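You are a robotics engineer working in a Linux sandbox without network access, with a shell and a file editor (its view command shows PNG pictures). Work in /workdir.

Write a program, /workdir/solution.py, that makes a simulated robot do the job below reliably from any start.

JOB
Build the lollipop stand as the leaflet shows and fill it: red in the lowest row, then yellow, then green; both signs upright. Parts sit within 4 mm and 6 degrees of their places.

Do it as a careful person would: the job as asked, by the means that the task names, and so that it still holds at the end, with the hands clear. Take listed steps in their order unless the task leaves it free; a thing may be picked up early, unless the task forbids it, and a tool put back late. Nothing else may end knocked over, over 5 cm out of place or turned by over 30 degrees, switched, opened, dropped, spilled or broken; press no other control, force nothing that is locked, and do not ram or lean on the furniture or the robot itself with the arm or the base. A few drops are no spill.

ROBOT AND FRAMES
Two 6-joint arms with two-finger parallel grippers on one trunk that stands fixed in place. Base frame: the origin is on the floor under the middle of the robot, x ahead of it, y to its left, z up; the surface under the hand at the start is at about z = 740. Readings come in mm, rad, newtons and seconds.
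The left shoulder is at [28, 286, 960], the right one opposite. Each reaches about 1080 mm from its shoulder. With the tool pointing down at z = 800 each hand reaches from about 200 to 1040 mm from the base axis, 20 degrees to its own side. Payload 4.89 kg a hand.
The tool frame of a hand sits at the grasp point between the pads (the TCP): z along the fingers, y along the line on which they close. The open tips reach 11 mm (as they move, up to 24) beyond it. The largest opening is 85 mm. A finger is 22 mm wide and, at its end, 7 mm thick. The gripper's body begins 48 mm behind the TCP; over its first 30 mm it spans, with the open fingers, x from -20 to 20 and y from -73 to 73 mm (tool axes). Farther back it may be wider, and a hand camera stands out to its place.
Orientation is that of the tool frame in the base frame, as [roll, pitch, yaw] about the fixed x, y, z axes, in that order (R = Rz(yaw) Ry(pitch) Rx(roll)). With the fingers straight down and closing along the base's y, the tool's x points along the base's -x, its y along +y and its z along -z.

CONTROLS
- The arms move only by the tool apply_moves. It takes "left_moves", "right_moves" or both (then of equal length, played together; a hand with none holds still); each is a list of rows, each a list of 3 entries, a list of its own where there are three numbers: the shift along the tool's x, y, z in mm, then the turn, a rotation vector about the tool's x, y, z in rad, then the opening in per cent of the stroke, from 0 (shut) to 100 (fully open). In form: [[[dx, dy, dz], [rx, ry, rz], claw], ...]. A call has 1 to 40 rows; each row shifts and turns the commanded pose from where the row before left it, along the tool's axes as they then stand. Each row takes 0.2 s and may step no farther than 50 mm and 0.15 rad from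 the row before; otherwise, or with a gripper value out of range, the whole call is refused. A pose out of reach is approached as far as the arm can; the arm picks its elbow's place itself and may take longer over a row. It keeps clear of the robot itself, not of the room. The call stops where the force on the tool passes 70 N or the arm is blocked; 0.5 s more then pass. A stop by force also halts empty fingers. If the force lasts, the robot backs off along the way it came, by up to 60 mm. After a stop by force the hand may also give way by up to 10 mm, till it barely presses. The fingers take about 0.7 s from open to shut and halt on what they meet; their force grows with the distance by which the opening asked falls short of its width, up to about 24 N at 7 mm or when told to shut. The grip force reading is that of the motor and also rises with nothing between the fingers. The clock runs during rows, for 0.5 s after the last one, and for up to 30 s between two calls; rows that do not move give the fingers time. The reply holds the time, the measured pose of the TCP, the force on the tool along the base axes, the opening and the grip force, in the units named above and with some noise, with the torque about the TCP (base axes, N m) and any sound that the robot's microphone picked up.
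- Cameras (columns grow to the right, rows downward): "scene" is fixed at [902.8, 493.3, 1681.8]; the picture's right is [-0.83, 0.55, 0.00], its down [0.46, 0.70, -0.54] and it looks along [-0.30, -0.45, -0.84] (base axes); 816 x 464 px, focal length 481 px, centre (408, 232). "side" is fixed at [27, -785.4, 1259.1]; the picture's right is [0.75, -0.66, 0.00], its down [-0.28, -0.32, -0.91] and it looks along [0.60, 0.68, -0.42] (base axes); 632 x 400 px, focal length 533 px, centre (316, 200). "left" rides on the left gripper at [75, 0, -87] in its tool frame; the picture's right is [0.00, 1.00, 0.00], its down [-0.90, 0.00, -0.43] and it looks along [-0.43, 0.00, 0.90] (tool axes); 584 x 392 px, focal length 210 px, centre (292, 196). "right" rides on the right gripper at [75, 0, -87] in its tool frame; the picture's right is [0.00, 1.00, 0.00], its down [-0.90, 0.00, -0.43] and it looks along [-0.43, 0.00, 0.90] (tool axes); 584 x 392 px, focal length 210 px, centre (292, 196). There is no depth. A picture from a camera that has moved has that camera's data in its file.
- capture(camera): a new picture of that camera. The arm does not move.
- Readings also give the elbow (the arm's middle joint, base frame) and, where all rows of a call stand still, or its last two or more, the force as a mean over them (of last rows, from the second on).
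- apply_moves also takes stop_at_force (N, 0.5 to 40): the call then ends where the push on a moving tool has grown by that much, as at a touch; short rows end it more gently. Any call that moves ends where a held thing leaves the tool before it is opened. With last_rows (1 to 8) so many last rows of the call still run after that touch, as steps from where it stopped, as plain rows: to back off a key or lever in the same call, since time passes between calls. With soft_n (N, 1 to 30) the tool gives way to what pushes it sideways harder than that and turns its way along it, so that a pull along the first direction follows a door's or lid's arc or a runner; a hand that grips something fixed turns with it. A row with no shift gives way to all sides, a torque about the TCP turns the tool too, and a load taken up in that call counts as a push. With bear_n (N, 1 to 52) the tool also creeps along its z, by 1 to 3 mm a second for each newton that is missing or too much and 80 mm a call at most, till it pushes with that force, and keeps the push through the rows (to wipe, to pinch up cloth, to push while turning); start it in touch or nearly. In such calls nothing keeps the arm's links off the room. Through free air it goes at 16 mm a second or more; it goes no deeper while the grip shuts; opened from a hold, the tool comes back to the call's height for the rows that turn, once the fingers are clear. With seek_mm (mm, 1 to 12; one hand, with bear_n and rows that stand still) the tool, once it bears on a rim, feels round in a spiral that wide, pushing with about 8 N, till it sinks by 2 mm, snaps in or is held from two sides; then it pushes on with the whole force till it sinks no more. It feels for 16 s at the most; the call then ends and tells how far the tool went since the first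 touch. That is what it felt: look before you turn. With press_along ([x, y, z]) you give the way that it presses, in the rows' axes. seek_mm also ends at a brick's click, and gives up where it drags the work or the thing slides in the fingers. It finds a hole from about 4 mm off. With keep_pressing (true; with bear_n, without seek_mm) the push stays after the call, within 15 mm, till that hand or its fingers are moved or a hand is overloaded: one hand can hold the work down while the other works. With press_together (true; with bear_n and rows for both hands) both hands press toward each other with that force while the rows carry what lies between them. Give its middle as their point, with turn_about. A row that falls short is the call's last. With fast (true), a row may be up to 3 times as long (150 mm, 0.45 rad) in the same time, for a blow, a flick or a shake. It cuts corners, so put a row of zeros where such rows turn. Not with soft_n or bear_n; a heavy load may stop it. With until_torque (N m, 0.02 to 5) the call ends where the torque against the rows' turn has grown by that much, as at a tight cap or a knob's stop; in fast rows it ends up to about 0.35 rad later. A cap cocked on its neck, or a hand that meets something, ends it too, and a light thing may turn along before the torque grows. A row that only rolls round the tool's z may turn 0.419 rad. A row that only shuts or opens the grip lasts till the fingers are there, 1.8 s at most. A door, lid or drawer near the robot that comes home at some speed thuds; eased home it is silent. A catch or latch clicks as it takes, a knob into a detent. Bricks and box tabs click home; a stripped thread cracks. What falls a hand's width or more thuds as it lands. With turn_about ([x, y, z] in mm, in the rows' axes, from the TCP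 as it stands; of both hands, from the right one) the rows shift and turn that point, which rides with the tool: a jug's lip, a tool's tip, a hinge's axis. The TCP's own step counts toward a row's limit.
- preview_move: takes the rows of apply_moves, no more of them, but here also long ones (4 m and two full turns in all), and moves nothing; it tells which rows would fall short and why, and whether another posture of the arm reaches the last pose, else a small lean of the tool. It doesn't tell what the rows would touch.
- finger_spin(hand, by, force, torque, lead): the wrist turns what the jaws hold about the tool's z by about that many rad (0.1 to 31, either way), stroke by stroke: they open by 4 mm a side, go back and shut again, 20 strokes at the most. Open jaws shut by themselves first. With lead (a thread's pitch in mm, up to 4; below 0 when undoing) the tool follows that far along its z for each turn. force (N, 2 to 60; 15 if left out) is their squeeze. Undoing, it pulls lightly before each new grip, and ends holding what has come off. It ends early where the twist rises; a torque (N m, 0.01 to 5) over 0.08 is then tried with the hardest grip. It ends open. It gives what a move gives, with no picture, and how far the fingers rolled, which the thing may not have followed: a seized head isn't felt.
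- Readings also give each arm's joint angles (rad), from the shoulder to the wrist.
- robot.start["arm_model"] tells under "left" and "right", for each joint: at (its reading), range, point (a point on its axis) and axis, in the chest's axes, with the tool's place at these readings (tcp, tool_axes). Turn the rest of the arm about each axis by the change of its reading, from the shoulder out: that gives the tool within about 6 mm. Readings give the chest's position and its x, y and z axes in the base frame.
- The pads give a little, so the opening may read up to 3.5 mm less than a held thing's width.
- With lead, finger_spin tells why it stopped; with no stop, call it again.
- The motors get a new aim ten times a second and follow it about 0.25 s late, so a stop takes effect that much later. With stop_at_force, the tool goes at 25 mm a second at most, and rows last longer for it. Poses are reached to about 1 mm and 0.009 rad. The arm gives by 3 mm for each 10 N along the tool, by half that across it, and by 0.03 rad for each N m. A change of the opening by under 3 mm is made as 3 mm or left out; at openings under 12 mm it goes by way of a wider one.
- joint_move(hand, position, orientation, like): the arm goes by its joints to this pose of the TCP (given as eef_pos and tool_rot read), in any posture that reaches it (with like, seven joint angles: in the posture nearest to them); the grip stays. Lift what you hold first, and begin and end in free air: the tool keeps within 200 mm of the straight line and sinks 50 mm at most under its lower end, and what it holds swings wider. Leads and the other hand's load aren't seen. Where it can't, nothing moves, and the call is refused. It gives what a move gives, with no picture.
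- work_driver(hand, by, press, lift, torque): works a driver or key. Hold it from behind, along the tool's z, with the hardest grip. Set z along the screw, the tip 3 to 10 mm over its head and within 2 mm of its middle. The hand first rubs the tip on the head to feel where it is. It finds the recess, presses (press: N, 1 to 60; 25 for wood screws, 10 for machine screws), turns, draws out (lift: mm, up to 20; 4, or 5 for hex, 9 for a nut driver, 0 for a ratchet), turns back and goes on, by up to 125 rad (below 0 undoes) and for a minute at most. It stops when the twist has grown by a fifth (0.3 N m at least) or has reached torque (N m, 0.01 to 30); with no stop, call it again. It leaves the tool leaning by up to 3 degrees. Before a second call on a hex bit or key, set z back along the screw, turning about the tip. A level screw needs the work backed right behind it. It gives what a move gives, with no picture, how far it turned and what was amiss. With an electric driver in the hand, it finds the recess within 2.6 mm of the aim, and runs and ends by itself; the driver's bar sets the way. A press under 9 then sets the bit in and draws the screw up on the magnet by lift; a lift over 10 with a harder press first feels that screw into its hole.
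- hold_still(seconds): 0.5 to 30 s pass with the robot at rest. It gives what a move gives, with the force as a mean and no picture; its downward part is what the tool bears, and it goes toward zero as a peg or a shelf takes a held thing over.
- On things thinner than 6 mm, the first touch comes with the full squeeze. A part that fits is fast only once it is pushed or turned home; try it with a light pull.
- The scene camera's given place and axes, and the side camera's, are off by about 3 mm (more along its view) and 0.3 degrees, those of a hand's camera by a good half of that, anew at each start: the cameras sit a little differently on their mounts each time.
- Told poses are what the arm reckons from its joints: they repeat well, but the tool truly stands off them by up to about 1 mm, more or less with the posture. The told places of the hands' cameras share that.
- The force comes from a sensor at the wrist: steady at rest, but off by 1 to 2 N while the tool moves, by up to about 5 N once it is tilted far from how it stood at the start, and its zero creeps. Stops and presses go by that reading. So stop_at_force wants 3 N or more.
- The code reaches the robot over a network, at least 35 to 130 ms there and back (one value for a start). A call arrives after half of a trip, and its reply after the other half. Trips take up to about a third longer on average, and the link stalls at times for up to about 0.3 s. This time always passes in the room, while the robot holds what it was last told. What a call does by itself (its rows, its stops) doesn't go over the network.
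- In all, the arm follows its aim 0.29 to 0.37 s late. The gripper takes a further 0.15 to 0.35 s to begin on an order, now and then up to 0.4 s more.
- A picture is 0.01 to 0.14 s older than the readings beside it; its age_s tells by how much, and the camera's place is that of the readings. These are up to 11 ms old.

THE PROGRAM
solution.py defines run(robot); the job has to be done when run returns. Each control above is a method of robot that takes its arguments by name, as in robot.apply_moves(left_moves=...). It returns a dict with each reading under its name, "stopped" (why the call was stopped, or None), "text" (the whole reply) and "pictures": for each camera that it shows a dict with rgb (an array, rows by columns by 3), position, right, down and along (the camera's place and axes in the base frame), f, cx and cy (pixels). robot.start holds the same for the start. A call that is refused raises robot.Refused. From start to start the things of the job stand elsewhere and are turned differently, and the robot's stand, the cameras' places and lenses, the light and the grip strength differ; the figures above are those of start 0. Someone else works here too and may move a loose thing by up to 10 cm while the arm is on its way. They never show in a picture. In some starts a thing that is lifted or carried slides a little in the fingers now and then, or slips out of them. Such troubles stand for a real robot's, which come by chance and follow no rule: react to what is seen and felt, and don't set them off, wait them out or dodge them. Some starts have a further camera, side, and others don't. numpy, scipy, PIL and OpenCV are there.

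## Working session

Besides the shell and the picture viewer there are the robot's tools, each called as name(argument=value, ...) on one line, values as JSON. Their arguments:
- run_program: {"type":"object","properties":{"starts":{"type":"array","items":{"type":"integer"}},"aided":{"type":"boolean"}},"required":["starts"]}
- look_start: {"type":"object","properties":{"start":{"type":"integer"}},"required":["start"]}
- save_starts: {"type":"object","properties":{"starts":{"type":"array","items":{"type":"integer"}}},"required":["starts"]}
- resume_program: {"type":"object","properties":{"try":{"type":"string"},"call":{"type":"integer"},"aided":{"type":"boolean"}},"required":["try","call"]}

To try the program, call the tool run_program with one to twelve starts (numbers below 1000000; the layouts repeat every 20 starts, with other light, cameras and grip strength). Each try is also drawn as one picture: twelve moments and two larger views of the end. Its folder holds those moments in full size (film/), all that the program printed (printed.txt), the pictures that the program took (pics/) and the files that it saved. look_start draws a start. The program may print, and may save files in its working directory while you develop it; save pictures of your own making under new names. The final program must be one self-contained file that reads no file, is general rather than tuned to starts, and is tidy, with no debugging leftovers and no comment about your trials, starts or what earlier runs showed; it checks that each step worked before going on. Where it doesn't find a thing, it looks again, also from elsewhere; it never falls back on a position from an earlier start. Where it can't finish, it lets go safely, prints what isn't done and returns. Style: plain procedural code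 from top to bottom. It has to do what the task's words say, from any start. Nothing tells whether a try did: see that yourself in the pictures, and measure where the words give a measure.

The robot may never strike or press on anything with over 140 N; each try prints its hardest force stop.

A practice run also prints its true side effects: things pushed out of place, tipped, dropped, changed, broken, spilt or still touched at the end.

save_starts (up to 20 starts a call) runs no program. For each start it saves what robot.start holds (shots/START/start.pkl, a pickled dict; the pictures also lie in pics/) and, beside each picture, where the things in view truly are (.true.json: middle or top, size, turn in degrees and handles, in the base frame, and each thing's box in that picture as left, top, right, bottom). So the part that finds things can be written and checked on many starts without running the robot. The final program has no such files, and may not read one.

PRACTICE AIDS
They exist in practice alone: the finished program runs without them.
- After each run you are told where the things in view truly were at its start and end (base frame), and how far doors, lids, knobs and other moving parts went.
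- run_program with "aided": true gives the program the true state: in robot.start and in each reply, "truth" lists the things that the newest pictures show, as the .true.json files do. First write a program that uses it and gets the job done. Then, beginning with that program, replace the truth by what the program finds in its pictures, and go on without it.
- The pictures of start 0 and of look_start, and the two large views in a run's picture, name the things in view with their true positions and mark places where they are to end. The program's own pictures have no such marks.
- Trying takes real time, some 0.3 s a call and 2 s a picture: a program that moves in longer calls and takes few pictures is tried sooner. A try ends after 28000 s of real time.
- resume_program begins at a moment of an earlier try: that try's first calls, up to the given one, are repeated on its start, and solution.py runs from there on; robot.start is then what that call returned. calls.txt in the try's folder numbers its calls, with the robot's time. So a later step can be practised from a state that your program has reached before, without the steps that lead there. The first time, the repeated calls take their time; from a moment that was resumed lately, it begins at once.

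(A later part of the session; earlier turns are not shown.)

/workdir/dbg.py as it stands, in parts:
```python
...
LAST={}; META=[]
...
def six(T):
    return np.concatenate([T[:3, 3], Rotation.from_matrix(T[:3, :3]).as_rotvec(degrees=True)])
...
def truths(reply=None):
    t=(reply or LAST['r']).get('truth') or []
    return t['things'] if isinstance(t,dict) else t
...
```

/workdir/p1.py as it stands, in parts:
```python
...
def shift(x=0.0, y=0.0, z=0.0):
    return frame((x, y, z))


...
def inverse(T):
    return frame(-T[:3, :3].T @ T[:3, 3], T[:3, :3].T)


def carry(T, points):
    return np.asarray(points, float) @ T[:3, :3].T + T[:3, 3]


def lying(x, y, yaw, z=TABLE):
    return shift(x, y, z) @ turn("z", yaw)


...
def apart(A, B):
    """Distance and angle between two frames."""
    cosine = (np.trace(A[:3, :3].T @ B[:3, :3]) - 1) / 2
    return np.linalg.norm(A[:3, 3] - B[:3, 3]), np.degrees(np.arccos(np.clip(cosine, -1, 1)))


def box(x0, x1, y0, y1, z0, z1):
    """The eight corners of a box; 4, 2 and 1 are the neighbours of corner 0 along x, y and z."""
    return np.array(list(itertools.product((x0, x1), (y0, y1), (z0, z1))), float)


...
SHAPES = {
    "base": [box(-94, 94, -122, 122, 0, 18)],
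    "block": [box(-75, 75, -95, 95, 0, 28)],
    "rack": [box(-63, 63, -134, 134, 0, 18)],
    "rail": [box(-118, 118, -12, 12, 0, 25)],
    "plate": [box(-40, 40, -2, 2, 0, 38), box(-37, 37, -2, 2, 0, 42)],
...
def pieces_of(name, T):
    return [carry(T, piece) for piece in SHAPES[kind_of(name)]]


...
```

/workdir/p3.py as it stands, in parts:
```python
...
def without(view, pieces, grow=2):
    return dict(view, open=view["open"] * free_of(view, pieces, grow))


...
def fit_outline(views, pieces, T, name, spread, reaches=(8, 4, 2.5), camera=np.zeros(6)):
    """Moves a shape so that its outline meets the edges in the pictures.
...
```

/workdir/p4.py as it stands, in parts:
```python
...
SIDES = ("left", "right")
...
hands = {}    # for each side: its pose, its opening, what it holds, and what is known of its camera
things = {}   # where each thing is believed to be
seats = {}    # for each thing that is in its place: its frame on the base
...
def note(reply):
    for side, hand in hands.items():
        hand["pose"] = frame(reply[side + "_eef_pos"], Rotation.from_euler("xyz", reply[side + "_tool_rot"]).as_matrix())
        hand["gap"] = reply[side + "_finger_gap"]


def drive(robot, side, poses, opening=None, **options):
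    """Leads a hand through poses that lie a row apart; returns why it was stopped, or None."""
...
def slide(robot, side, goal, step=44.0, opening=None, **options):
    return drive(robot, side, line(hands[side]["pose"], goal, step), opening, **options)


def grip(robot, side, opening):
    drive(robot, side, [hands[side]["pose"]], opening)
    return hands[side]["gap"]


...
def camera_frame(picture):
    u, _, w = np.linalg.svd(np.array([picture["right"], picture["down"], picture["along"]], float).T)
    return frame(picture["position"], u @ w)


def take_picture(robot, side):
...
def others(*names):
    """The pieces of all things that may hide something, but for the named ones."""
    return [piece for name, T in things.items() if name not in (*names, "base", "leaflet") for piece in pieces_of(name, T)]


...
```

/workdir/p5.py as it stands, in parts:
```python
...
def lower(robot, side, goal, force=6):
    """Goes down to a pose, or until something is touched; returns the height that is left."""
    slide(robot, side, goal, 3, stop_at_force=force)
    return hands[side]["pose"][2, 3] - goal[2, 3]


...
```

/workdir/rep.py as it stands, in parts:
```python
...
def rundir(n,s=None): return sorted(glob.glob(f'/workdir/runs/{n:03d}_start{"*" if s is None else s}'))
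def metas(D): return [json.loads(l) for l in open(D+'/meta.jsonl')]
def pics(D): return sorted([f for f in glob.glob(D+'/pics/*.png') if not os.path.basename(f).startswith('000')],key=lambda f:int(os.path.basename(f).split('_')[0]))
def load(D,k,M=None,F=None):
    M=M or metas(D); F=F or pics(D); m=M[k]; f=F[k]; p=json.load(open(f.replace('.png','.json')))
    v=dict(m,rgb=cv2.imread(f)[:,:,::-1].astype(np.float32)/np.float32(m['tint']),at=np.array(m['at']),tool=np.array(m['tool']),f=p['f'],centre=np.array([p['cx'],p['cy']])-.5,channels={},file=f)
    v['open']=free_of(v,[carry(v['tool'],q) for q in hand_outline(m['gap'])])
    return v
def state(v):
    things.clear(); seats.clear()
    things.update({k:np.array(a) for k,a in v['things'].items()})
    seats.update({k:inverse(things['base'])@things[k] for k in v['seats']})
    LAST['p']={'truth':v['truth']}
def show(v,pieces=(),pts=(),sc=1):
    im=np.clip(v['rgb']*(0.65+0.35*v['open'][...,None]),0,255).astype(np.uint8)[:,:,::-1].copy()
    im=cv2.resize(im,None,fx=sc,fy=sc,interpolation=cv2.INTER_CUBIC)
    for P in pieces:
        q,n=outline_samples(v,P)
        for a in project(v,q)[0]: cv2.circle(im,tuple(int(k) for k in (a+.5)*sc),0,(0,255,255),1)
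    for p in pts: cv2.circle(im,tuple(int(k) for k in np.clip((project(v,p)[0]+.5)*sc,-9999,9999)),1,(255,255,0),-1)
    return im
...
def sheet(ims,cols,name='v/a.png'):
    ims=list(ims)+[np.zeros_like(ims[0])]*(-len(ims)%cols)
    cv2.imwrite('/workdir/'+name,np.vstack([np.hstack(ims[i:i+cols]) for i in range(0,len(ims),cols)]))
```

```bash
cd /workdir && grep -v '^   [.#]' runs/015_start0/log.txt | sed -n '23,200p' | grep -v '^\(green\|red\|yellow\) \[' | head -110
```

```text
===== a cheek
fit cheek 1 0.92 [720.4 329.4 746.4   0.4  -0.1  73.3] truth[ 0.5 -1.4 -0.4]t0
way left cheek 1 2.4 [ -17.4   -0.    79.5   -0.  -165.    -0. ] 20
held truth[-0.7  0.5 -0.5]t0
base 1.0 [-0.8  1.1  0.   0.   0.  -0.1] truth[ 2.2 -1.2  0. ]t0
left 8.2
sought [ 1.   2.4  3.9  0.5 -0.3 -0.2]
fit cheek 1 0.91 [ 499.3 -107.   753.2    8.4   -0.2  177.7] truth[-0.3  0.7 -0.8]t5
base 0.97 [ 0.6 -0.3  0.   0.   0.  -0. ] truth[ 0.6 -0.9  0. ]t0
sits [ 7.8  0.9  7.2 -0.  -5.4 -0.2]
!!!!! a cheek it does not sit right
fit cheek 1 0.88 [ 499.2 -107.7  753.1    8.4   -0.2  177.7] truth[-0.4 -0.1 -0.7]t5
way right cheek 1 3.0 [ -15.1   -0.    66.7   -0.  -155.    -0. ] 20
held truth[-1.9 -1.4 -0.8]t1
base 1.0 [-1.4 -1.3  0.   0.   0.  -0.1] truth[2.  0.4 0. ]t0
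left 9.3
sought [-2.3  0.5 -0.3 -0.7  0.7 -1.2]
fit cheek 1 0.79 [ 506.4 -108.1  747.3    1.     0.   177.9] truth[-0.7 -0.1 -1.3]t0
base 0.91 [ 1.1 -0.   0.   0.   0.   0. ] truth[ 1.  -0.6  0. ]t0
sits [ 0.2  0.5  1.3  0.  -0.6 -0.2]
===== a cheek
fit cheek 2 0.89 [764.2 316.4 746.9   0.5  -0.   73.1] truth[ 0.5 -1.4 -0.8]t0
way left cheek 2 0.5 [-17.4   0.   71.5 178.5   0.  -23.5] 20
held truth[ 0.2  0.2 -1. ]t1
base 1.0 [-0.4  0.1  0.   0.   0.  -0.1] truth[ 1.4 -0.7  0. ]t0
left 0.3
fit cheek 2 0.88 [513.1  92.4 746.8   0.8  -0.1 178. ] truth[-0.3  0.3 -0.8]t0
base 0.9 [ 0.3 -0.6  0.   0.   0.   0.1] truth[ 1.1 -0.   0. ]t0
sits [ 0.2 -0.7  0.8 -0.  -0.5 -0.1]
===== the price plate
fit plate 0.99 [684.  209.7 746.9   0.5   0.2  73.4] truth[-0.3 -1.  -0.9]t0
way left plate 6.7 [  0.   0.  44. 180.   0.   0.] 20
held truth[ 0.4 -1.1 -1.6]t1
base 1.0 [ 0.3  0.3  0.   0.   0.  -0.1] truth[ 0.9 -0.4  0. ]t0
left 1.3
fit plate 0.96 [419.5  -4.7 746.7   0.6   1.1  87.7] truth[-0.4 -1.1 -0.7]t0
base 1.0 [0.4 0.1 0.  0.  0.  0. ] truth[ 0.5 -0.5  0. ]t0
sits [-0.   1.   0.7  1.1  0.3 -0.3]
===== a rail
fit rail 1 8 [545.4 263.3 741.    0.   -0.   88.3] truth[-0.3 -0.6 -1.5]t0
way left rail 1 8.0 [ -0.   -0.   26.5   0.  180.    0. ] 40
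held 3 [-0.9  0.1  0.5 -0.  -0.1  0. ] truth[ 1.   1.  -1.3]t1
held truth[ 1.   1.  -1.3]t1
base 1.0 [-0.4  0.2  0.   0.   0.  -0. ] truth[ 0.9 -0.7  0. ]t0
left 1.5
fit rail 1 8 [458.   -6.6 771.9   0.    0.  -91.9] truth[ 0.4  1.  -1.4]t0
base 1.0 [ 0.1  0.   0.   0.   0.  -0. ] truth[ 0.8 -0.7  0. ]t0
sits [  -1.     0.2    0.9    0.1   -0.  -179.9]
===== a rail
fit rail 3 8 [420.  286.  740.9   0.1  -0.  124.6] truth[-0.6 -0.8 -1.4]t0
way left rail 3 8.0 [ -0.   -0.   26.5   0.  180.    0. ] 40
held 3 [-1.1  0.2  1.  -0.  -0.2 -0.2] truth[-0.3 -0.7 -1.5]t0
held truth[-0.3 -0.7 -1.5]t0
base 1.0 [-0.2 -0.3  0.   0.   0.   0. ] truth[ 1.  -0.4  0. ]t0
left 1.5
fit rail 3 8 [499.8  -6.8 796.    0.   -0.   88.1] truth[-0.1 -1.2 -1.5]t0
base 0.97 [0.1 0.3 0.  0.  0.  0.1] truth[ 0.9 -0.7  0. ]t0
sits [ 0.2  0.5  1.  -0.  -0.   0. ]
===== a rail
fit rail 2 8 [617.5 306.  740.9  -0.   -0.   89.6] truth[ 0.  -0.5 -1.4]t0
way left rail 2 8.0 [ -0.   -0.   26.5   0.  180.    0. ] 40
held 3 [-1.5  0.   0.9 -0.   0.1  0.1] truth[-0.2 -1.  -1.2]t1
held truth[-0.2 -1.  -1.2]t1
base 1.0 [-0.  -0.3  0.   0.   0.  -0.1] truth[ 0.9 -0.5  0. ]t0
left 1.4
fit rail 2 8 [542.3  -8.3 819.8  -0.    0.   88.2] truth[-0.7 -0.7 -1.3]t0
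base 0.69 [0.1 0.1 0.  0.  0.  0. ] truth[ 0.8 -0.5  0. ]t0
sits [ 0.6  0.4  0.8 -0.   0.   0.1]
===== a green lollipop
way right green 3 7.4 [ 12.8   0.  -10.1   0.  -41.    0. ] 40 [ 456.8 -352.7  752.5]
pre 0.95 0.95 [ 0.3 -1.5 -1.7 -1.4 -0.3 -0. ] 
held 0.95 0.97 [-1.8 -0.3 17.2] [ 0.1 -0.3  1.7  0.3  1.1 -0. ] 
held 0.89 0.07 [-4.5 -0.6 19.9] [-3.8 -0.3  0.2 -4.2 -4.4 -0. ] 
rings 6 [-1.  -0.4  0.4  0.   0.   0. ]
left -0.1
stands 0.91 0.37 [-4.1 -0.   2.6 -3.5 -3.1 -0. ] 
===== a green lollipop
way right green 1 7.0 [ 14.3   0.   -7.7   0.  -51.    0. ] 40 [751.9 -22.1 752.5]
pre 0.96 0.98 [ 0.9  0.5 -0.6  0.2 -0.2 -0. ] 
held 0.95 0.98 [-6.1 -0.2 23.5] [-7.8 -0.2  2.3 -0.   4.9  0. ] 
held 0.89 0.64 [-2.4 -0.6 17.2] [ 7.3 -0.4 -0.4 -0.1 -3.9  0. ] 
rings 6 [ 0.7  0.7 -0.4  0.   0.  -0.2]
left 0.5
stands 0.91 0.42 [-14.7  -0.1   1.6   0.9  -0.7   0. ] 
!!!!! a green lollipop it does not stand in its hole
way right green 1 7.5 [  15.9    0.    -1.9   99.6  -32.4 -111.9] 40 [ 465.4 -190.6  752.5]
pre 0.94 0.91 [ 1.  -0.2  0.1  0.1 -0.4  0. ] 
way right green 1 5.9 [ 15.4   0.   -5.1   0.  -61.    0. ] 40 [ 480.  -215.5  752.5]
pre 0.96 0.97 [-0.2  1.8 -1.4  0.3  0.5 -0. ] 
held 0.95 0.95 [-3.3 -0.5 19.6] [-3.3 -0.5  1.5  0.1  3.6  0. ] 
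held 0.6 0.64 [-4.8 -0.4 20.6] [-1.5  0.  -1.   0.6 -4.6  0. ] 
rings 1 [ 0.2  1.5  0.8  0.   0.  -0.8]
left 15.9
left 15.4
left 15.7
left 14.9
left 15.3
!!!!! a green lollipop the stick does not find the hole
way right green 1 6.4 [ 15.4   0.   -5.1   0.  -61.    0. ] 40 [ 476.9 -217.7  752.5]
pre 0.97 0.98 [ 0.4 -0.1  0.   0.1 -1.8  0. ] 
held 0.95 0.95 [-4.2 -0.4 20.4] [-4.4 -0.4  1.1 -0.3  3.6 -0. ] 
held 0.65 0.67 [-5.3 -0.5 20.6] [-0.6 -0.1 -0.9  0.4 -4.6 -0. ] 
rings 1 [ 0.  -0.8  0.1  0.   0.  -0.5]
left 15.7
left 15.0
left 19.9
left 14.9
left 15.2
!!!!! a green lollipop the stick does not find the hole
way right green 1 6.4 [ 15.4   0.   -5.1   0.  -61.    0. ] 40 [ 476.8 -218.9  752.5]
```

```bash
cd /workdir && python - <<'E'
from rep import *
D=rundir(15)[0]; M=metas(D)
ks=[k for k,m in enumerate(M) if m['who'].startswith(('plant','fill_hole'))][:9]
print(ks,[M[k]['who'] for k in ks])
ims=[]
for k in ks:
    v=load(D,k); v['open'][:]=1; ims.append(show(v,sc=1.3)[20:420,170:590])
sheet(ims,3)
E
grep -n -A22 '!!!!! a green lollipop it does not stand' runs/015_start0/log.txt | grep -v '   [.#]' | head; grep -A32 '!!!!! a green lollipop it does not stand' runs/015_start0/log.txt | grep '^green'
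```

```text
[72, 73, 74, 76, 77, 78, 87, 88, 96] ['plant<fill_hole', 'plant<fill_hole', 'fill_hole<persist', 'plant<fill_hole', 'plant<fill_hole', 'fill_hole<persist', 'plant<fill_hole', 'plant<fill_hole', 'plant<fill_hole']
377:!!!!! a green lollipop it does not stand in its hole
395-green [ 465. -190.  753.] [ 465.4 -190.6  752.5] [0.71, -0.69, -0.12] 0.92 0.78
396-green [ 610. -180.  753.] [ 611.8 -180.4  752.5] [0.99, 0.05, -0.12] 0.89 0.81
397-green [547.5 -17.5 857. ] [544.  -44.1 890.5] [-0.11, 0.96, 0.26] 0.53 0.21
398-green [545.  -72.5 857. ] [544.8 -71.9 871.4] [-0.39, 0.45, 0.8] 0.38 0.33
399-yellow [760.  50. 753.] [765.   50.3 752.5] [-0.98, 0.19, -0.12] 0.87 0.81
green [ 465. -190.  753.] [ 465.4 -190.6  752.5] [0.71, -0.69, -0.12] 0.92 0.78
green [ 610. -180.  753.] [ 611.8 -180.4  752.5] [0.99, 0.05, -0.12] 0.89 0.81
green [547.5 -17.5 857. ] [544.  -44.1 890.5] [-0.11, 0.96, 0.26] 0.53 0.21
green [545.  -72.5 857. ] [544.8 -71.9 871.4] [-0.39, 0.45, 0.8] 0.38 0.33
```

View /workdir/v/a.png

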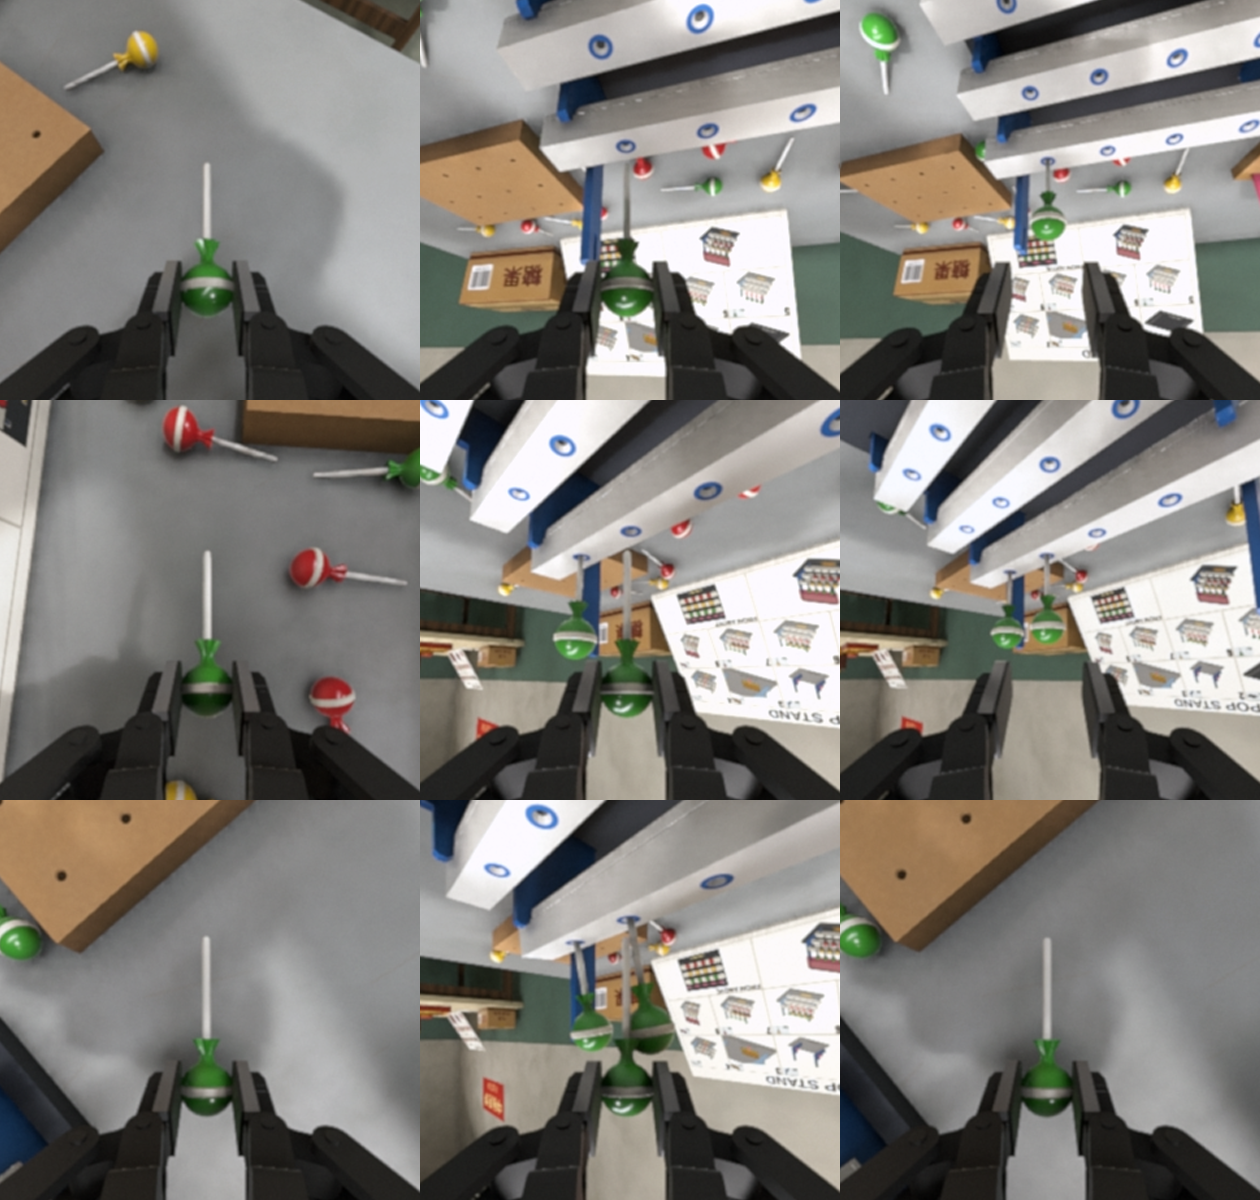

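```bash
cd /workdir && cat > t7.py <<'E'
from rep import *
D=rundir(15)[0]; M=metas(D); F=pics(D)
print([(k,m['side'][0],m['who'].split('<')[0][:4]) for k,m in enumerate(M[:72]) if k>5])
def V(ks):
    out=[]
    for k in ks:
        v=load(D,k,M,F); state(v); v=without(v,others()+(pieces_of(v['holds'],things['base']@shift(z=45)) if 0 else []))
        p=json.load(open(v['file'].replace('.png','.json'))); v['at']=camera_frame(p); out.append(v)
    return out
B=lying(501.3,-7,-1.8)
for nm,ks in eval(sys.argv[1]).items():
    vs=V(ks)
    for sp in ([20,20,0,0,0,5],[20,20,2,0,0,5]):
        T,q,C=fit_outline(vs,SHAPES['base'],B,'dark',sp,camera=[1.2,1.2,2,.15,.15,.15])
        print(nm,round(q,2),np.round(six(T)[[0,1,2,5]],2).tolist(),np.round(six(C),2).tolist())
E
python t7.py "{'L':[10,11,12,13]}"
```

```text
[(6, 'r', 'cali'), (7, 'r', 'cali'), (8, 'r', 'cali'), (9, 'r', 'cali'), (10, 'l', 'cali'), (11, 'l', 'cali'), (12, 'l', 'cali'), (13, 'l', 'cali'), (14, 'l', 'look'), (15, 'l', 'look'), (16, 'l', 'look'), (17, 'l', 'look'), (18, 'l', 'inse'), (19, 'l', 'look'), (20, 'l', 'look'), (21, 'l', 'look'), (22, 'l', 'look'), (23, 'l', 'surv'), (24, 'l', 'surv'), (25, 'r', 'surv'), (26, 'r', 'surv'), (27, 'r', 'surv'), (28, 'r', 'surv'), (29, 'r', 'look'), (30, 'r', 'look'), (31, 'r', 'look'), (32, 'r', 'look'), (33, 'r', 'inse'), (34, 'r', 'look'), (35, 'r', 'look'), (36, 'r', 'look'), (37, 'r', 'look'), (38, 'l', 'look'), (39, 'l', 'look'), (40, 'l', 'look'), (41, 'l', 'look'), (42, 'l', 'inse'), (43, 'l', 'look'), (44, 'l', 'look'), (45, 'l', 'look'), (46, 'l', 'look'), (47, 'l', 'look'), (48, 'l', 'look'), (49, 'l', 'look'), (50, 'l', 'look'), (51, 'l', 'inse'), (52, 'l', 'look'), (53, 'l', 'look'), (54, 'l', 'look'), (55, 'l', 'look'), (56, 'l', 'look'), (57, 'l', 'look'),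 (58, 'l', 'inse'), (59, 'l', 'look'), (60, 'l', 'look'), (61, 'l', 'look'), (62, 'l', 'look'), (63, 'l', 'inse'), (64, 'l', 'look'), (65, 'l', 'look'), (66, 'l', 'look'), (67, 'l', 'look'), (68, 'l', 'inse'), (69, 'l', 'look'), (70, 'l', 'look'), (71, 'r', 'take')]
L 1.0 [501.57, -6.83, 740.0, -1.79] [2.23, -0.03, 0.23, 0.17, 0.02, 0.0]
L 1.0 [501.57, -6.83, 740.1, -1.79] [2.23, 0.02, 0.15, 0.17, 0.02, 0.0]
```

```bash
cd /workdir && grep -n 'picture 42 \|picture 18 ' runs/015_start0/log.txt; cat > res.py <<'E'

def restore(robot, D, k):
    M=[json.loads(l) for l in open('/workdir/runs/'+D+'/meta.jsonl')]; m=M[k]
    import pickle
    for side in SIDES: hands[side]={"opening":85.0,"holds":None,"width":0.0}
    things.update({a:np.array(b) for a,b in m['things'].items()})
    seats.update({a:inverse(things['base'])@things[a] for a in m['seats']})
    import glob,os
    F=sorted([f for f in glob.glob('/workdir/runs/'+D+'/pics/*.json') if not os.path.basename(f).startswith('000')],key=lambda f:int(os.path.basename(f).split('_')[0]))
    for side in SIDES:
        j=max(i for i,x in enumerate(M) if x['side']==side); told=camera_frame(json.load(open(F[j])))
        hands[side].update(tint=np.float32(M[j]['tint']),correction=inverse(told)@np.array(M[j]['at']),mount=inverse(np.array(M[j]['tool']))@told)
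    h=hands[m['side']]; h['holds']=m['holds']; h['opening']=0 if m['holds'] else m['gap']; h['width']=m['gap']
    note(robot.hold_still(seconds=0.5)); LAST['n']=m['n']+1
    return m
E
cat > exp.py <<'E'

def run(robot):
    m=restore(robot,'015_start0',42); s='left'; h=hands[s]
    P=shift(z=-50)@h['pose']; X=things['base'][:3,0]; Y=things['base'][:3,1]
    slide(robot,s,shift(z=18)@P,8)
    for dx,dy in ((0,0),(1,0),(-1,0),(1.5,0),(-1.5,0),(2,0),(-2,0),(3,0),(-3,0),(0,1),(0,-1),(0,2),(0,-2),(0,0)):
        G=shift(*(dx*X+dy*Y))@P
        slide(robot,s,shift(z=16)@G); slide(robot,s,shift(z=15)@G)
        r0=LAST['r']
        left=lower(robot,s,G,3) if 0 else None
        stop=slide(robot,s,G,1,stop_at_force=3); r=LAST['r']
        R=things['base'][:3,:3]
        o=f"{dx},{dy} at{(h['pose'][:3,3]-P[:3,3])@R} F{(np.array(r['left_wrist_force'])-r0['left_wrist_force'])@R} T{np.round((np.array(r['left_wrist_torque'])-r0['left_wrist_torque'])@R,2).tolist()}"
        if stop and dx==2: print(r['text'][:400])
        slide(robot,s,shift(z=17)@G,5)
        take_picture(robot,s); c=[t for t in truths(LAST['p']) if 'cheek' in t['name']]; c=min(c,key=lambda t:np.linalg.norm(t['centre']-P[:3,3]))
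        print(o,c['centre'],c['tilt'],[t['centre'] for t in truths(LAST['p']) if 'base' in t['name']])
E
./build.sh p1.py p2.py p3.py dbg.py p4.py p5.py res.py exp.py; sed -n 1,3p runs/015_start0/calls.txt | cut -c1-200
```

```text
78:   #53 picture 18 insert_part<fit_in
176:   #131 picture 42 insert_part<fit_in
1 2.5 s apply_moves
2 3.8 s apply_moves
3 3.9 s capture
```

resume_program(try="015_start0", call=131, aided=true)

```text
start 0: the program ran to its end; ended at 383 s after 72 calls; force stops 0; side effects: stand cheek is still touched; picture: runs/016_start0/film.png
truly, at the start (base frame, mm): stand base middle [503.0, -7.0, 749.0], turned -92.0 degrees; stepped cheek middle [766.0, 316.0, 826.0], turned -107.0 degrees; stepped cheek middle [722.0, 329.0, 826.0], turned -107.0 degrees; price plate middle [686.0, 209.0, 767.0], turned -107.0 degrees; pink sign middle [797.0, 265.0, 793.0], turned -107.0 degrees; white rail middle [546.0, 263.0, 752.0], turned -92.0 degrees; strawberry lollipop middle [819.0, -335.0, 748.0], turned -89.0 degrees; strawberry lollipop middle [664.0, 8.0, 748.0], turned 20.0 degrees; strawberry lollipop middle [753.0, -193.0, 748.0], turned 80.0 degrees; strawberry lollipop middle [659.0, -101.0, 748.0], turned 90.0 degrees; white rail middle [618.0, 306.0, 752.0], turned -90.0 degrees; lemon lollipop middle [781.0, -445.0, 748.0], turned 177.0 degrees; lemon lollipop middle [736.0, 56.0, 748.0], turned 77.0 degrees; lemon lollipop middle [805.0, -265.0, 748.0], turned 162.0 degrees; lemon lollipop middle [636.0, -449.0, 748.0], turned -30.0 degrees; white rail middle [421.0, 286.0, 752.0], turned 125.0 degrees
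truly, at the end (base frame, mm): stand base middle [502.0, -8.0, 749.0], turned -92.0 degrees; stepped cheek middle [515.0, 92.0, 843.0], turned -1.0 degrees; stepped cheek middle [508.0, -108.0, 826.0], turned -2.0 degrees; price plate middle [685.0, 209.0, 767.0], turned -107.0 degrees; pink sign middle [796.0, 265.0, 793.0], turned -107.0 degrees; white rail middle [546.0, 263.0, 752.0], turned -92.0 degrees; strawberry lollipop middle [819.0, -335.0, 748.0], turned -89.0 degrees; strawberry lollipop middle [664.0, 8.0, 748.0], turned 20.0 degrees; strawberry lollipop middle [753.0, -193.0, 748.0], turned 80.0 degrees; strawberry lollipop middle [659.0, -101.0, 748.0], turned 90.0 degrees; white rail middle [618.0, 306.0, 752.0], turned -90.0 degrees; lemon lollipop middle [781.0, -445.0, 748.0], turned 177.0 degrees; lemon lollipop middle [736.0, 56.0, 748.0], turned 77.0 degrees; lemon lollipop middle [805.0, -265.0, 748.0], turned 162.0 degrees; lemon lollipop middle [636.0, -449.0, 748.0], turned -30.0 degrees; white rail middle [421.0, 286.0, 752.0], turned 125.0 degrees
0,0 at[0.9 0.2 0.5] F[-0.1 -0.8  1.1] T[0.03, 0.06, 0.02] [514.0, 92.0, 843.0] 0 [[502.0, -8.0, 749.0]]
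1,0 at[0.8 0.2 1.1] F[0.1 0.6 0.1] T[-0.08, 0.01, -0.01] [515.0, 92.0, 842.0] 0 [[502.0, -8.0, 749.0]]
-1,0 at[-0.4 -0.1 10.4] F[-0.2 -0.1  1.3] T[0.04, -0.08, -0.01] [512.0, 92.0, 843.0] 0 [[502.0, -8.0, 749.0]]
1.5,0 at[ 1.4  0.2 10.2] F[-1.5 -0.2  0.4] T[-0.01, -0.1, -0.02] [515.0, 92.0, 842.0] 0 [[502.0, -8.0, 749.0]]
-1.5,0 at[-1.5  0.  11. ] F[ 1.2 -0.9  1.2] T[0.11, 0.02, 0.02] [512.0, 92.0, 843.0] 0 [[502.0, -8.0, 749.0]]
time: 341.2
left_eef_pos: [532.8, 91.8, 828.0]
left_tool_rot: [-3.138, 0.264, 3.114]
left_wrist_force: [-1.0, 0.5, 1.0]
left_wrist_torque: [-0.07, -0.07, -0.03]
left_finger_gap: 6.0
left_grasp_force: 23.1
left_joint angles: [0.412, 0.414, 0.0, 2.077, 2.737, 1.665, 0.372]
left_elbow: [214.0, 344.9, 1349.1]
right_eef_pos: [400.2, -600.5, 1099.8]
right_tool_rot: [-3.136, -0.007, -3.138]
right_wrist_f
2,0 at[ 2.1  0.2 10.4] F[0.3 0.5 0.6] T[-0.06, 0.06, -0.01] [516.0, 92.0, 843.0] 0 [[502.0, -8.0, 749.0]]
-2,0 at[-1.7  0.1 10.9] F[1.5 0.1 0.7] T[-0.06, 0.03, -0.05] [512.0, 92.0, 843.0] 1 [[502.0, -8.0, 749.0]]
3,0 at[ 2.5 -0.  11. ] F[-1.2 -0.   0.4] T[0.0, -0.03, 0.0] [518.0, 92.0, 843.0] 0 [[502.0, -8.0, 749.0]]
-3,0 at[-2.9  0.2 11.2] F[0.6 0.6 0.8] T[-0.09, 0.11, -0.03] [511.0, 92.0, 843.0] 1 [[502.0, -8.0, 749.0]]
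0,1 at[0.3 0.3 8.8] F[ 0.7 -0.6  1.4] T[0.02, 0.01, 0.0] [514.0, 94.0, 843.0] 1 [[502.0, -8.0, 749.0]]
0,-1 at[ 0.7 -0.7  8.1] F[0.5 0.3 0.9] T[0.04, -0.02, -0.03] [514.0, 90.0, 843.0] 1 [[502.0, -8.0, 749.0]]
0,2 at[-0.4  2.7 13. ] F[-0.4 -0.5  1.4] T[0.09, -0.1, 0.03] [514.0, 93.0, 843.0] 1 [[502.0, -8.0, 749.0]]
0,-2 at[ 0.3 -0.7 11.1] F[-0.2  1.6  0. ] T[0.02, 0.0, -0.04] [515.0, 89.0, 843.0] 1 [[502.0, -8.0, 749.0]]
0,0 at[ 0.3 -0.2  8.4] F[0.7 0.8 0. ] T[-0.02, 0.05, -0.07] [515.0, 92.0, 843.0] 1 [[502.0, -8.0, 749.0]]
```

```bash
cd /workdir && cat > exp.py <<'E'

def run(robot):
    m=restore(robot,'015_start0',42); s='left'; h=hands[s]
    P=shift(z=-50)@h['pose']; X=things['base'][:3,0]; Y=things['base'][:3,1]; R=things['base'][:3,:3]
    slide(robot,s,shift(z=18)@P,8); slide(robot,s,shift(*(0.7*X))@P,2)
    def tr():
        take_picture(robot,s); c=[t for t in truths(LAST['p']) if 'cheek' in t['name']]; c=min(c,key=lambda t:np.linalg.norm(t['centre']-P[:3,3]))
        return np.array(c['centre']),c['tilt'],np.array([t['centre'] for t in truths(LAST['p']) if 'base' in t['name']][0])
    def at(): return (h['pose'][:3,3]-P[:3,3])@R
    for mode in ('soft','bearsoft','drop','push'):
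      o=mode
      for dx,dy in ((2.4,0),(-1.2,0),(2,1.2),(-0.7,-1.2)):
        G=shift(*(dx*X+dy*Y))@P
        slide(robot,s,shift(z=16)@h['pose'],5); slide(robot,s,shift(z=15)@G)
        try:
            if mode=='soft': slide(robot,s,G,1,stop_at_force=8,soft_n=1.5)
            if mode=='bearsoft':
                slide(robot,s,G,1,stop_at_force=3)
                drive(robot,s,[h['pose']]*12,bear_n=4,soft_n=1,press_along=(-h['pose'][2,:3]).tolist())
            if mode=='drop': slide(robot,s,G,1.5,stop_at_force=4)
            if mode=='push': slide(robot,s,G,1.5,stop_at_force=14)
        except robot.Refused as e: print(e); break
        o+=f"\n   {dx},{dy} at{at()} a{apart(h['pose'],P)[1]:.1f} tilt{tr()[1]}"
        grip(robot,s,14); c,t,b=tr(); o+=f" -> z{c[2]:.0f} t{t} base{b[:2]}"
        if c[2]>828: print(o); return
        P=shift(*(b-[502,-8,749]))@shift(z=-50)@np.array(m['tool']) if np.abs(b-[502,-8,749]).max()>1.5 else P
        slide(robot,s,shift(*(0.5*X))@P); grip(robot,s,0)
      print(o)
E
./build.sh p1.py p2.py p3.py dbg.py p4.py p5.py res.py exp.py
```

```text
(no output)
```

resume_program(try="015_start0", call=131, aided=true)

```text
start 0: the program ran to its end; ended at 327 s after 17 calls; force stops 0; side effects: none; picture: runs/017_start0/film.png
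truly, at the start (base frame, mm): stand base middle [503.0, -7.0, 749.0], turned -92.0 degrees; stepped cheek middle [766.0, 316.0, 826.0], turned -107.0 degrees; stepped cheek middle [722.0, 329.0, 826.0], turned -107.0 degrees; price plate middle [686.0, 209.0, 767.0], turned -107.0 degrees; pink sign middle [797.0, 265.0, 793.0], turned -107.0 degrees; white rail middle [546.0, 263.0, 752.0], turned -92.0 degrees; strawberry lollipop middle [819.0, -335.0, 748.0], turned -89.0 degrees; strawberry lollipop middle [664.0, 8.0, 748.0], turned 20.0 degrees; strawberry lollipop middle [753.0, -193.0, 748.0], turned 80.0 degrees; strawberry lollipop middle [659.0, -101.0, 748.0], turned 90.0 degrees; white rail middle [618.0, 306.0, 752.0], turned -90.0 degrees; lemon lollipop middle [781.0, -445.0, 748.0], turned 177.0 degrees; lemon lollipop middle [736.0, 56.0, 748.0], turned 77.0 degrees; lemon lollipop middle [805.0, -265.0, 748.0], turned 162.0 degrees; lemon lollipop middle [636.0, -449.0, 748.0], turned -30.0 degrees; white rail middle [421.0, 286.0, 752.0], turned 125.0 degrees
truly, at the end (base frame, mm): stand base middle [502.0, -8.0, 749.0], turned -92.0 degrees; stepped cheek middle [518.0, 92.0, 831.0], turned -2.0 degrees; stepped cheek middle [508.0, -108.0, 826.0], turned -2.0 degrees; price plate middle [685.0, 209.0, 767.0], turned -107.0 degrees; pink sign middle [796.0, 265.0, 793.0], turned -107.0 degrees; white rail middle [546.0, 263.0, 752.0], turned -92.0 degrees; strawberry lollipop middle [819.0, -335.0, 748.0], turned -89.0 degrees; strawberry lollipop middle [664.0, 8.0, 748.0], turned 20.0 degrees; strawberry lollipop middle [753.0, -193.0, 748.0], turned 80.0 degrees; strawberry lollipop middle [659.0, -101.0, 748.0], turned 90.0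 degrees; white rail middle [618.0, 306.0, 752.0], turned -90.0 degrees; lemon lollipop middle [781.0, -445.0, 748.0], turned 177.0 degrees; lemon lollipop middle [736.0, 56.0, 748.0], turned 77.0 degrees; lemon lollipop middle [805.0, -265.0, 748.0], turned 162.0 degrees; lemon lollipop middle [636.0, -449.0, 748.0], turned -30.0 degrees; white rail middle [421.0, 286.0, 752.0], turned 125.0 degrees
soft
   2.4,0 at[1.3 0.1 9.9] a0.2 tilt1 -> z826 t0 base[502.  -8.]
   -1.2,0 at[ 2.8 -0.3  3.9] a0.6 tilt4 -> z831 t4 base[502.  -8.]
```

```bash
cd /workdir && sed -i "s/for mode in ('soft','bearsoft','drop','push'):/for mode in ('drop','bearsoft'):/; s/((2.4,0),(-1.2,0),(2,1.2),(-0.7,-1.2))/((2.4,0),(-0.5,0),(2,1.2),(-0.5,-1.2),(-1.2,0),(0.5,1.5))/; s/if mode=='drop': slide(robot,s,G,1.5,stop_at_force=4)/if mode=='drop': slide(robot,s,G,1,stop_at_force=3)/" exp.py && ./build.sh p1.py p2.py p3.py dbg.py p4.py p5.py res.py exp.py
```

```text
(no output)
```

resume_program(try="015_start0", call=131, aided=true)

```text
start 0: the program ran to its end; ended at 324 s after 17 calls; force stops 0; side effects: none; picture: runs/018_start0/film.png
truly, at the start (base frame, mm): stand base middle [503.0, -7.0, 749.0], turned -92.0 degrees; stepped cheek middle [766.0, 316.0, 826.0], turned -107.0 degrees; stepped cheek middle [722.0, 329.0, 826.0], turned -107.0 degrees; price plate middle [686.0, 209.0, 767.0], turned -107.0 degrees; pink sign middle [797.0, 265.0, 793.0], turned -107.0 degrees; white rail middle [546.0, 263.0, 752.0], turned -92.0 degrees; strawberry lollipop middle [819.0, -335.0, 748.0], turned -89.0 degrees; strawberry lollipop middle [664.0, 8.0, 748.0], turned 20.0 degrees; strawberry lollipop middle [753.0, -193.0, 748.0], turned 80.0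 degrees; strawberry lollipop middle [659.0, -101.0, 748.0], turned 90.0 degrees; white rail middle [618.0, 306.0, 752.0], turned -90.0 degrees; lemon lollipop middle [781.0, -445.0, 748.0], turned 177.0 degrees; lemon lollipop middle [736.0, 56.0, 748.0], turned 77.0 degrees; lemon lollipop middle [805.0, -265.0, 748.0], turned 162.0 degrees; lemon lollipop middle [636.0, -449.0, 748.0], turned -30.0 degrees; white rail middle [421.0, 286.0, 752.0], turned 125.0 degrees
truly, at the end (base frame, mm): stand base middle [502.0, -8.0, 749.0], turned -92.0 degrees; stepped cheek middle [518.0, 92.0, 831.0], turned -2.0 degrees; stepped cheek middle [508.0, -108.0, 826.0], turned -2.0 degrees; price plate middle [685.0, 209.0, 767.0], turned -107.0 degrees; pink sign middle [796.0, 265.0, 793.0], turned -107.0 degrees; white rail middle [546.0, 263.0, 752.0], turned -92.0 degrees; strawberry lollipop middle [819.0, -335.0, 748.0], turned -89.0 degrees; strawberry lollipop middle [664.0, 8.0, 748.0], turned 20.0 degrees; strawberry lollipop middle [753.0, -193.0, 748.0], turned 80.0 degrees; strawberry lollipop middle [659.0, -101.0, 748.0], turned 90.0 degrees; white rail middle [618.0, 306.0, 752.0], turned -90.0 degrees; lemon lollipop middle [781.0, -445.0, 748.0], turned 177.0 degrees; lemon lollipop middle [736.0, 56.0, 748.0], turned 77.0 degrees; lemon lollipop middle [805.0, -265.0, 748.0], turned 162.0 degrees; lemon lollipop middle [636.0, -449.0, 748.0], turned -30.0 degrees; white rail middle [421.0, 286.0, 752.0], turned 125.0 degrees
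drop
   2.4,0 at[ 2.3  0.1 11.3] a0.1 tilt0 -> z826 t0 base[502.  -8.]
   -0.5,0 at[-0.2 -0.  10.1] a0.1 tilt0 -> z831 t4 base[502.  -8.]
```

```bash
cd /workdir && cat > t7.py <<'E'
from rep import *
D=rundir(15)[0]; M=metas(D); F=pics(D)
def V(ks):
    out=[]
    for k in ks:
        v=load(D,k,M,F); state(v)
        hid=others()
        if v['holds']: hid=others(v['holds'])+[carry(v['tool'],box(-130,130,-14,14,-60,90))]
        v=without(v,hid)
        p=json.load(open(v['file'].replace('.png','.json'))); v['at']=camera_frame(p); out.append(v)
    return out
B=lying(501.3,-7,-1.8); np.set_printoptions(precision=2)
cal={}
for nm,ks in {'top':[10,11,12,13],'obl1':[43,44,45,46],'obl2':[52,53,54,55],'rail':[59,60,64,65],'all':[43,44,45,46,52,53,54,55,59,60,64,65]}.items():
    T,q,C=fit_outline(V(ks),SHAPES['base'],B,'dark',[20,20,2,0,0,5],camera=[1.2,1.2,2,.15,.15,.15]); cal[nm]=(T,C)
    print(nm,round(q,2),six(T)[[0,1,2,5]],six(C))
for nm in ('top','all'):
    T0,C=cal[nm]; print(nm)
    for k in [10,11,12,13,18,42,43,44,45,46,51,52,53,54,55,58,59,60,63]:
        v=V([k])[0]; v['at']=v['at']@C
        T,q,_=fit_outline([v],SHAPES['base'],T0,'dark',[3,3,0,0,0,1]); print(k,M[k]['who'][:4],(six(T)-six(T0))[[0,1,5]],end=' | ')
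    print()
E
python t7.py
```

```text
top 1.0 [501.57  -6.83 740.1   -1.79] [2.23 0.02 0.15 0.17 0.02 0.  ]
obl1 0.9 [501.35  -8.23 739.63  -1.68] [ 1.72 -0.38  0.35  0.15  0.18 -0.27]
obl2 1.0 [501.17  -7.28 740.15  -1.87] [ 2.4  -0.29  0.92  0.18  0.04 -0.11]
rail 0.98 [501.15  -7.28 740.59  -1.97] [ 2.6  -0.21 -0.07  0.07 -0.06 -0.03]
all 0.95 [501.08  -7.34 740.36  -1.88] [ 2.4   0.21  1.07  0.28  0.02 -0.11]
top
10 cali [-0.    0.    0.01] | 11 cali [ 0.01 -0.16  0.03] | 12 cali [-0.03  0.03 -0.  ] | 13 cali [ 0.05  0.01 -0.03] | 18 inse [-0.51  1.59 -0.2 ] | 42 inse [-0.71  0.03 -0.48] | 43 look [-1.02 -0.5  -0.24] | 44 look [-0.87 -1.21 -0.17] | 45 look [-0.16 -1.43 -0.18] | 46 look [-0.59 -0.93 -0.16] | 51 inse [-0.28 -0.75 -0.2 ] | 52 look [-0.13 -0.58 -0.25] | 53 look [-0.11 -0.92 -0.23] | 54 look [-0.21 -0.73 -0.1 ] | 55 look [-0.16 -0.35 -0.13] | 58 inse [-0.39 -0.66 -0.12] | 59 look [-0.36 -0.63 -0.25] | 60 look [-0.4  -0.43 -0.22] | 63 inse [-0.68 -0.78 -0.22] | 
all
10 cali [0.51 0.56 0.21] | 11 cali [0.49 0.57 0.22] | 12 cali [0.43 0.51 0.19] | 13 cali [0.52 0.53 0.18] | 18 inse [-0.17  0.66  0.09] | 42 inse [-0.61  0.02 -0.29] | 43 look [-0.2   0.13 -0.03] | 44 look [ 1.18 -1.72  0.72] | 45 look [ 0.51 -0.63 -0.01] | 46 look [ 0.12 -0.14 -0.01] | 51 inse [-0.96 -0.53 -0.1 ] | 52 look [-0.15 -0.05 -0.08] | 53 look [-0.04 -0.09 -0.03] | 54 look [0.63 0.26 0.02] | 55 look [-0.08  0.17  0.04] | 58 inse [-0.72 -0.36 -0.01] | 59 look [ 0.19  0.02 -0.02] | 60 look [-0.04  0.14 -0.02] | 63 inse [ 0.24  0.04 -0.07] | 
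```

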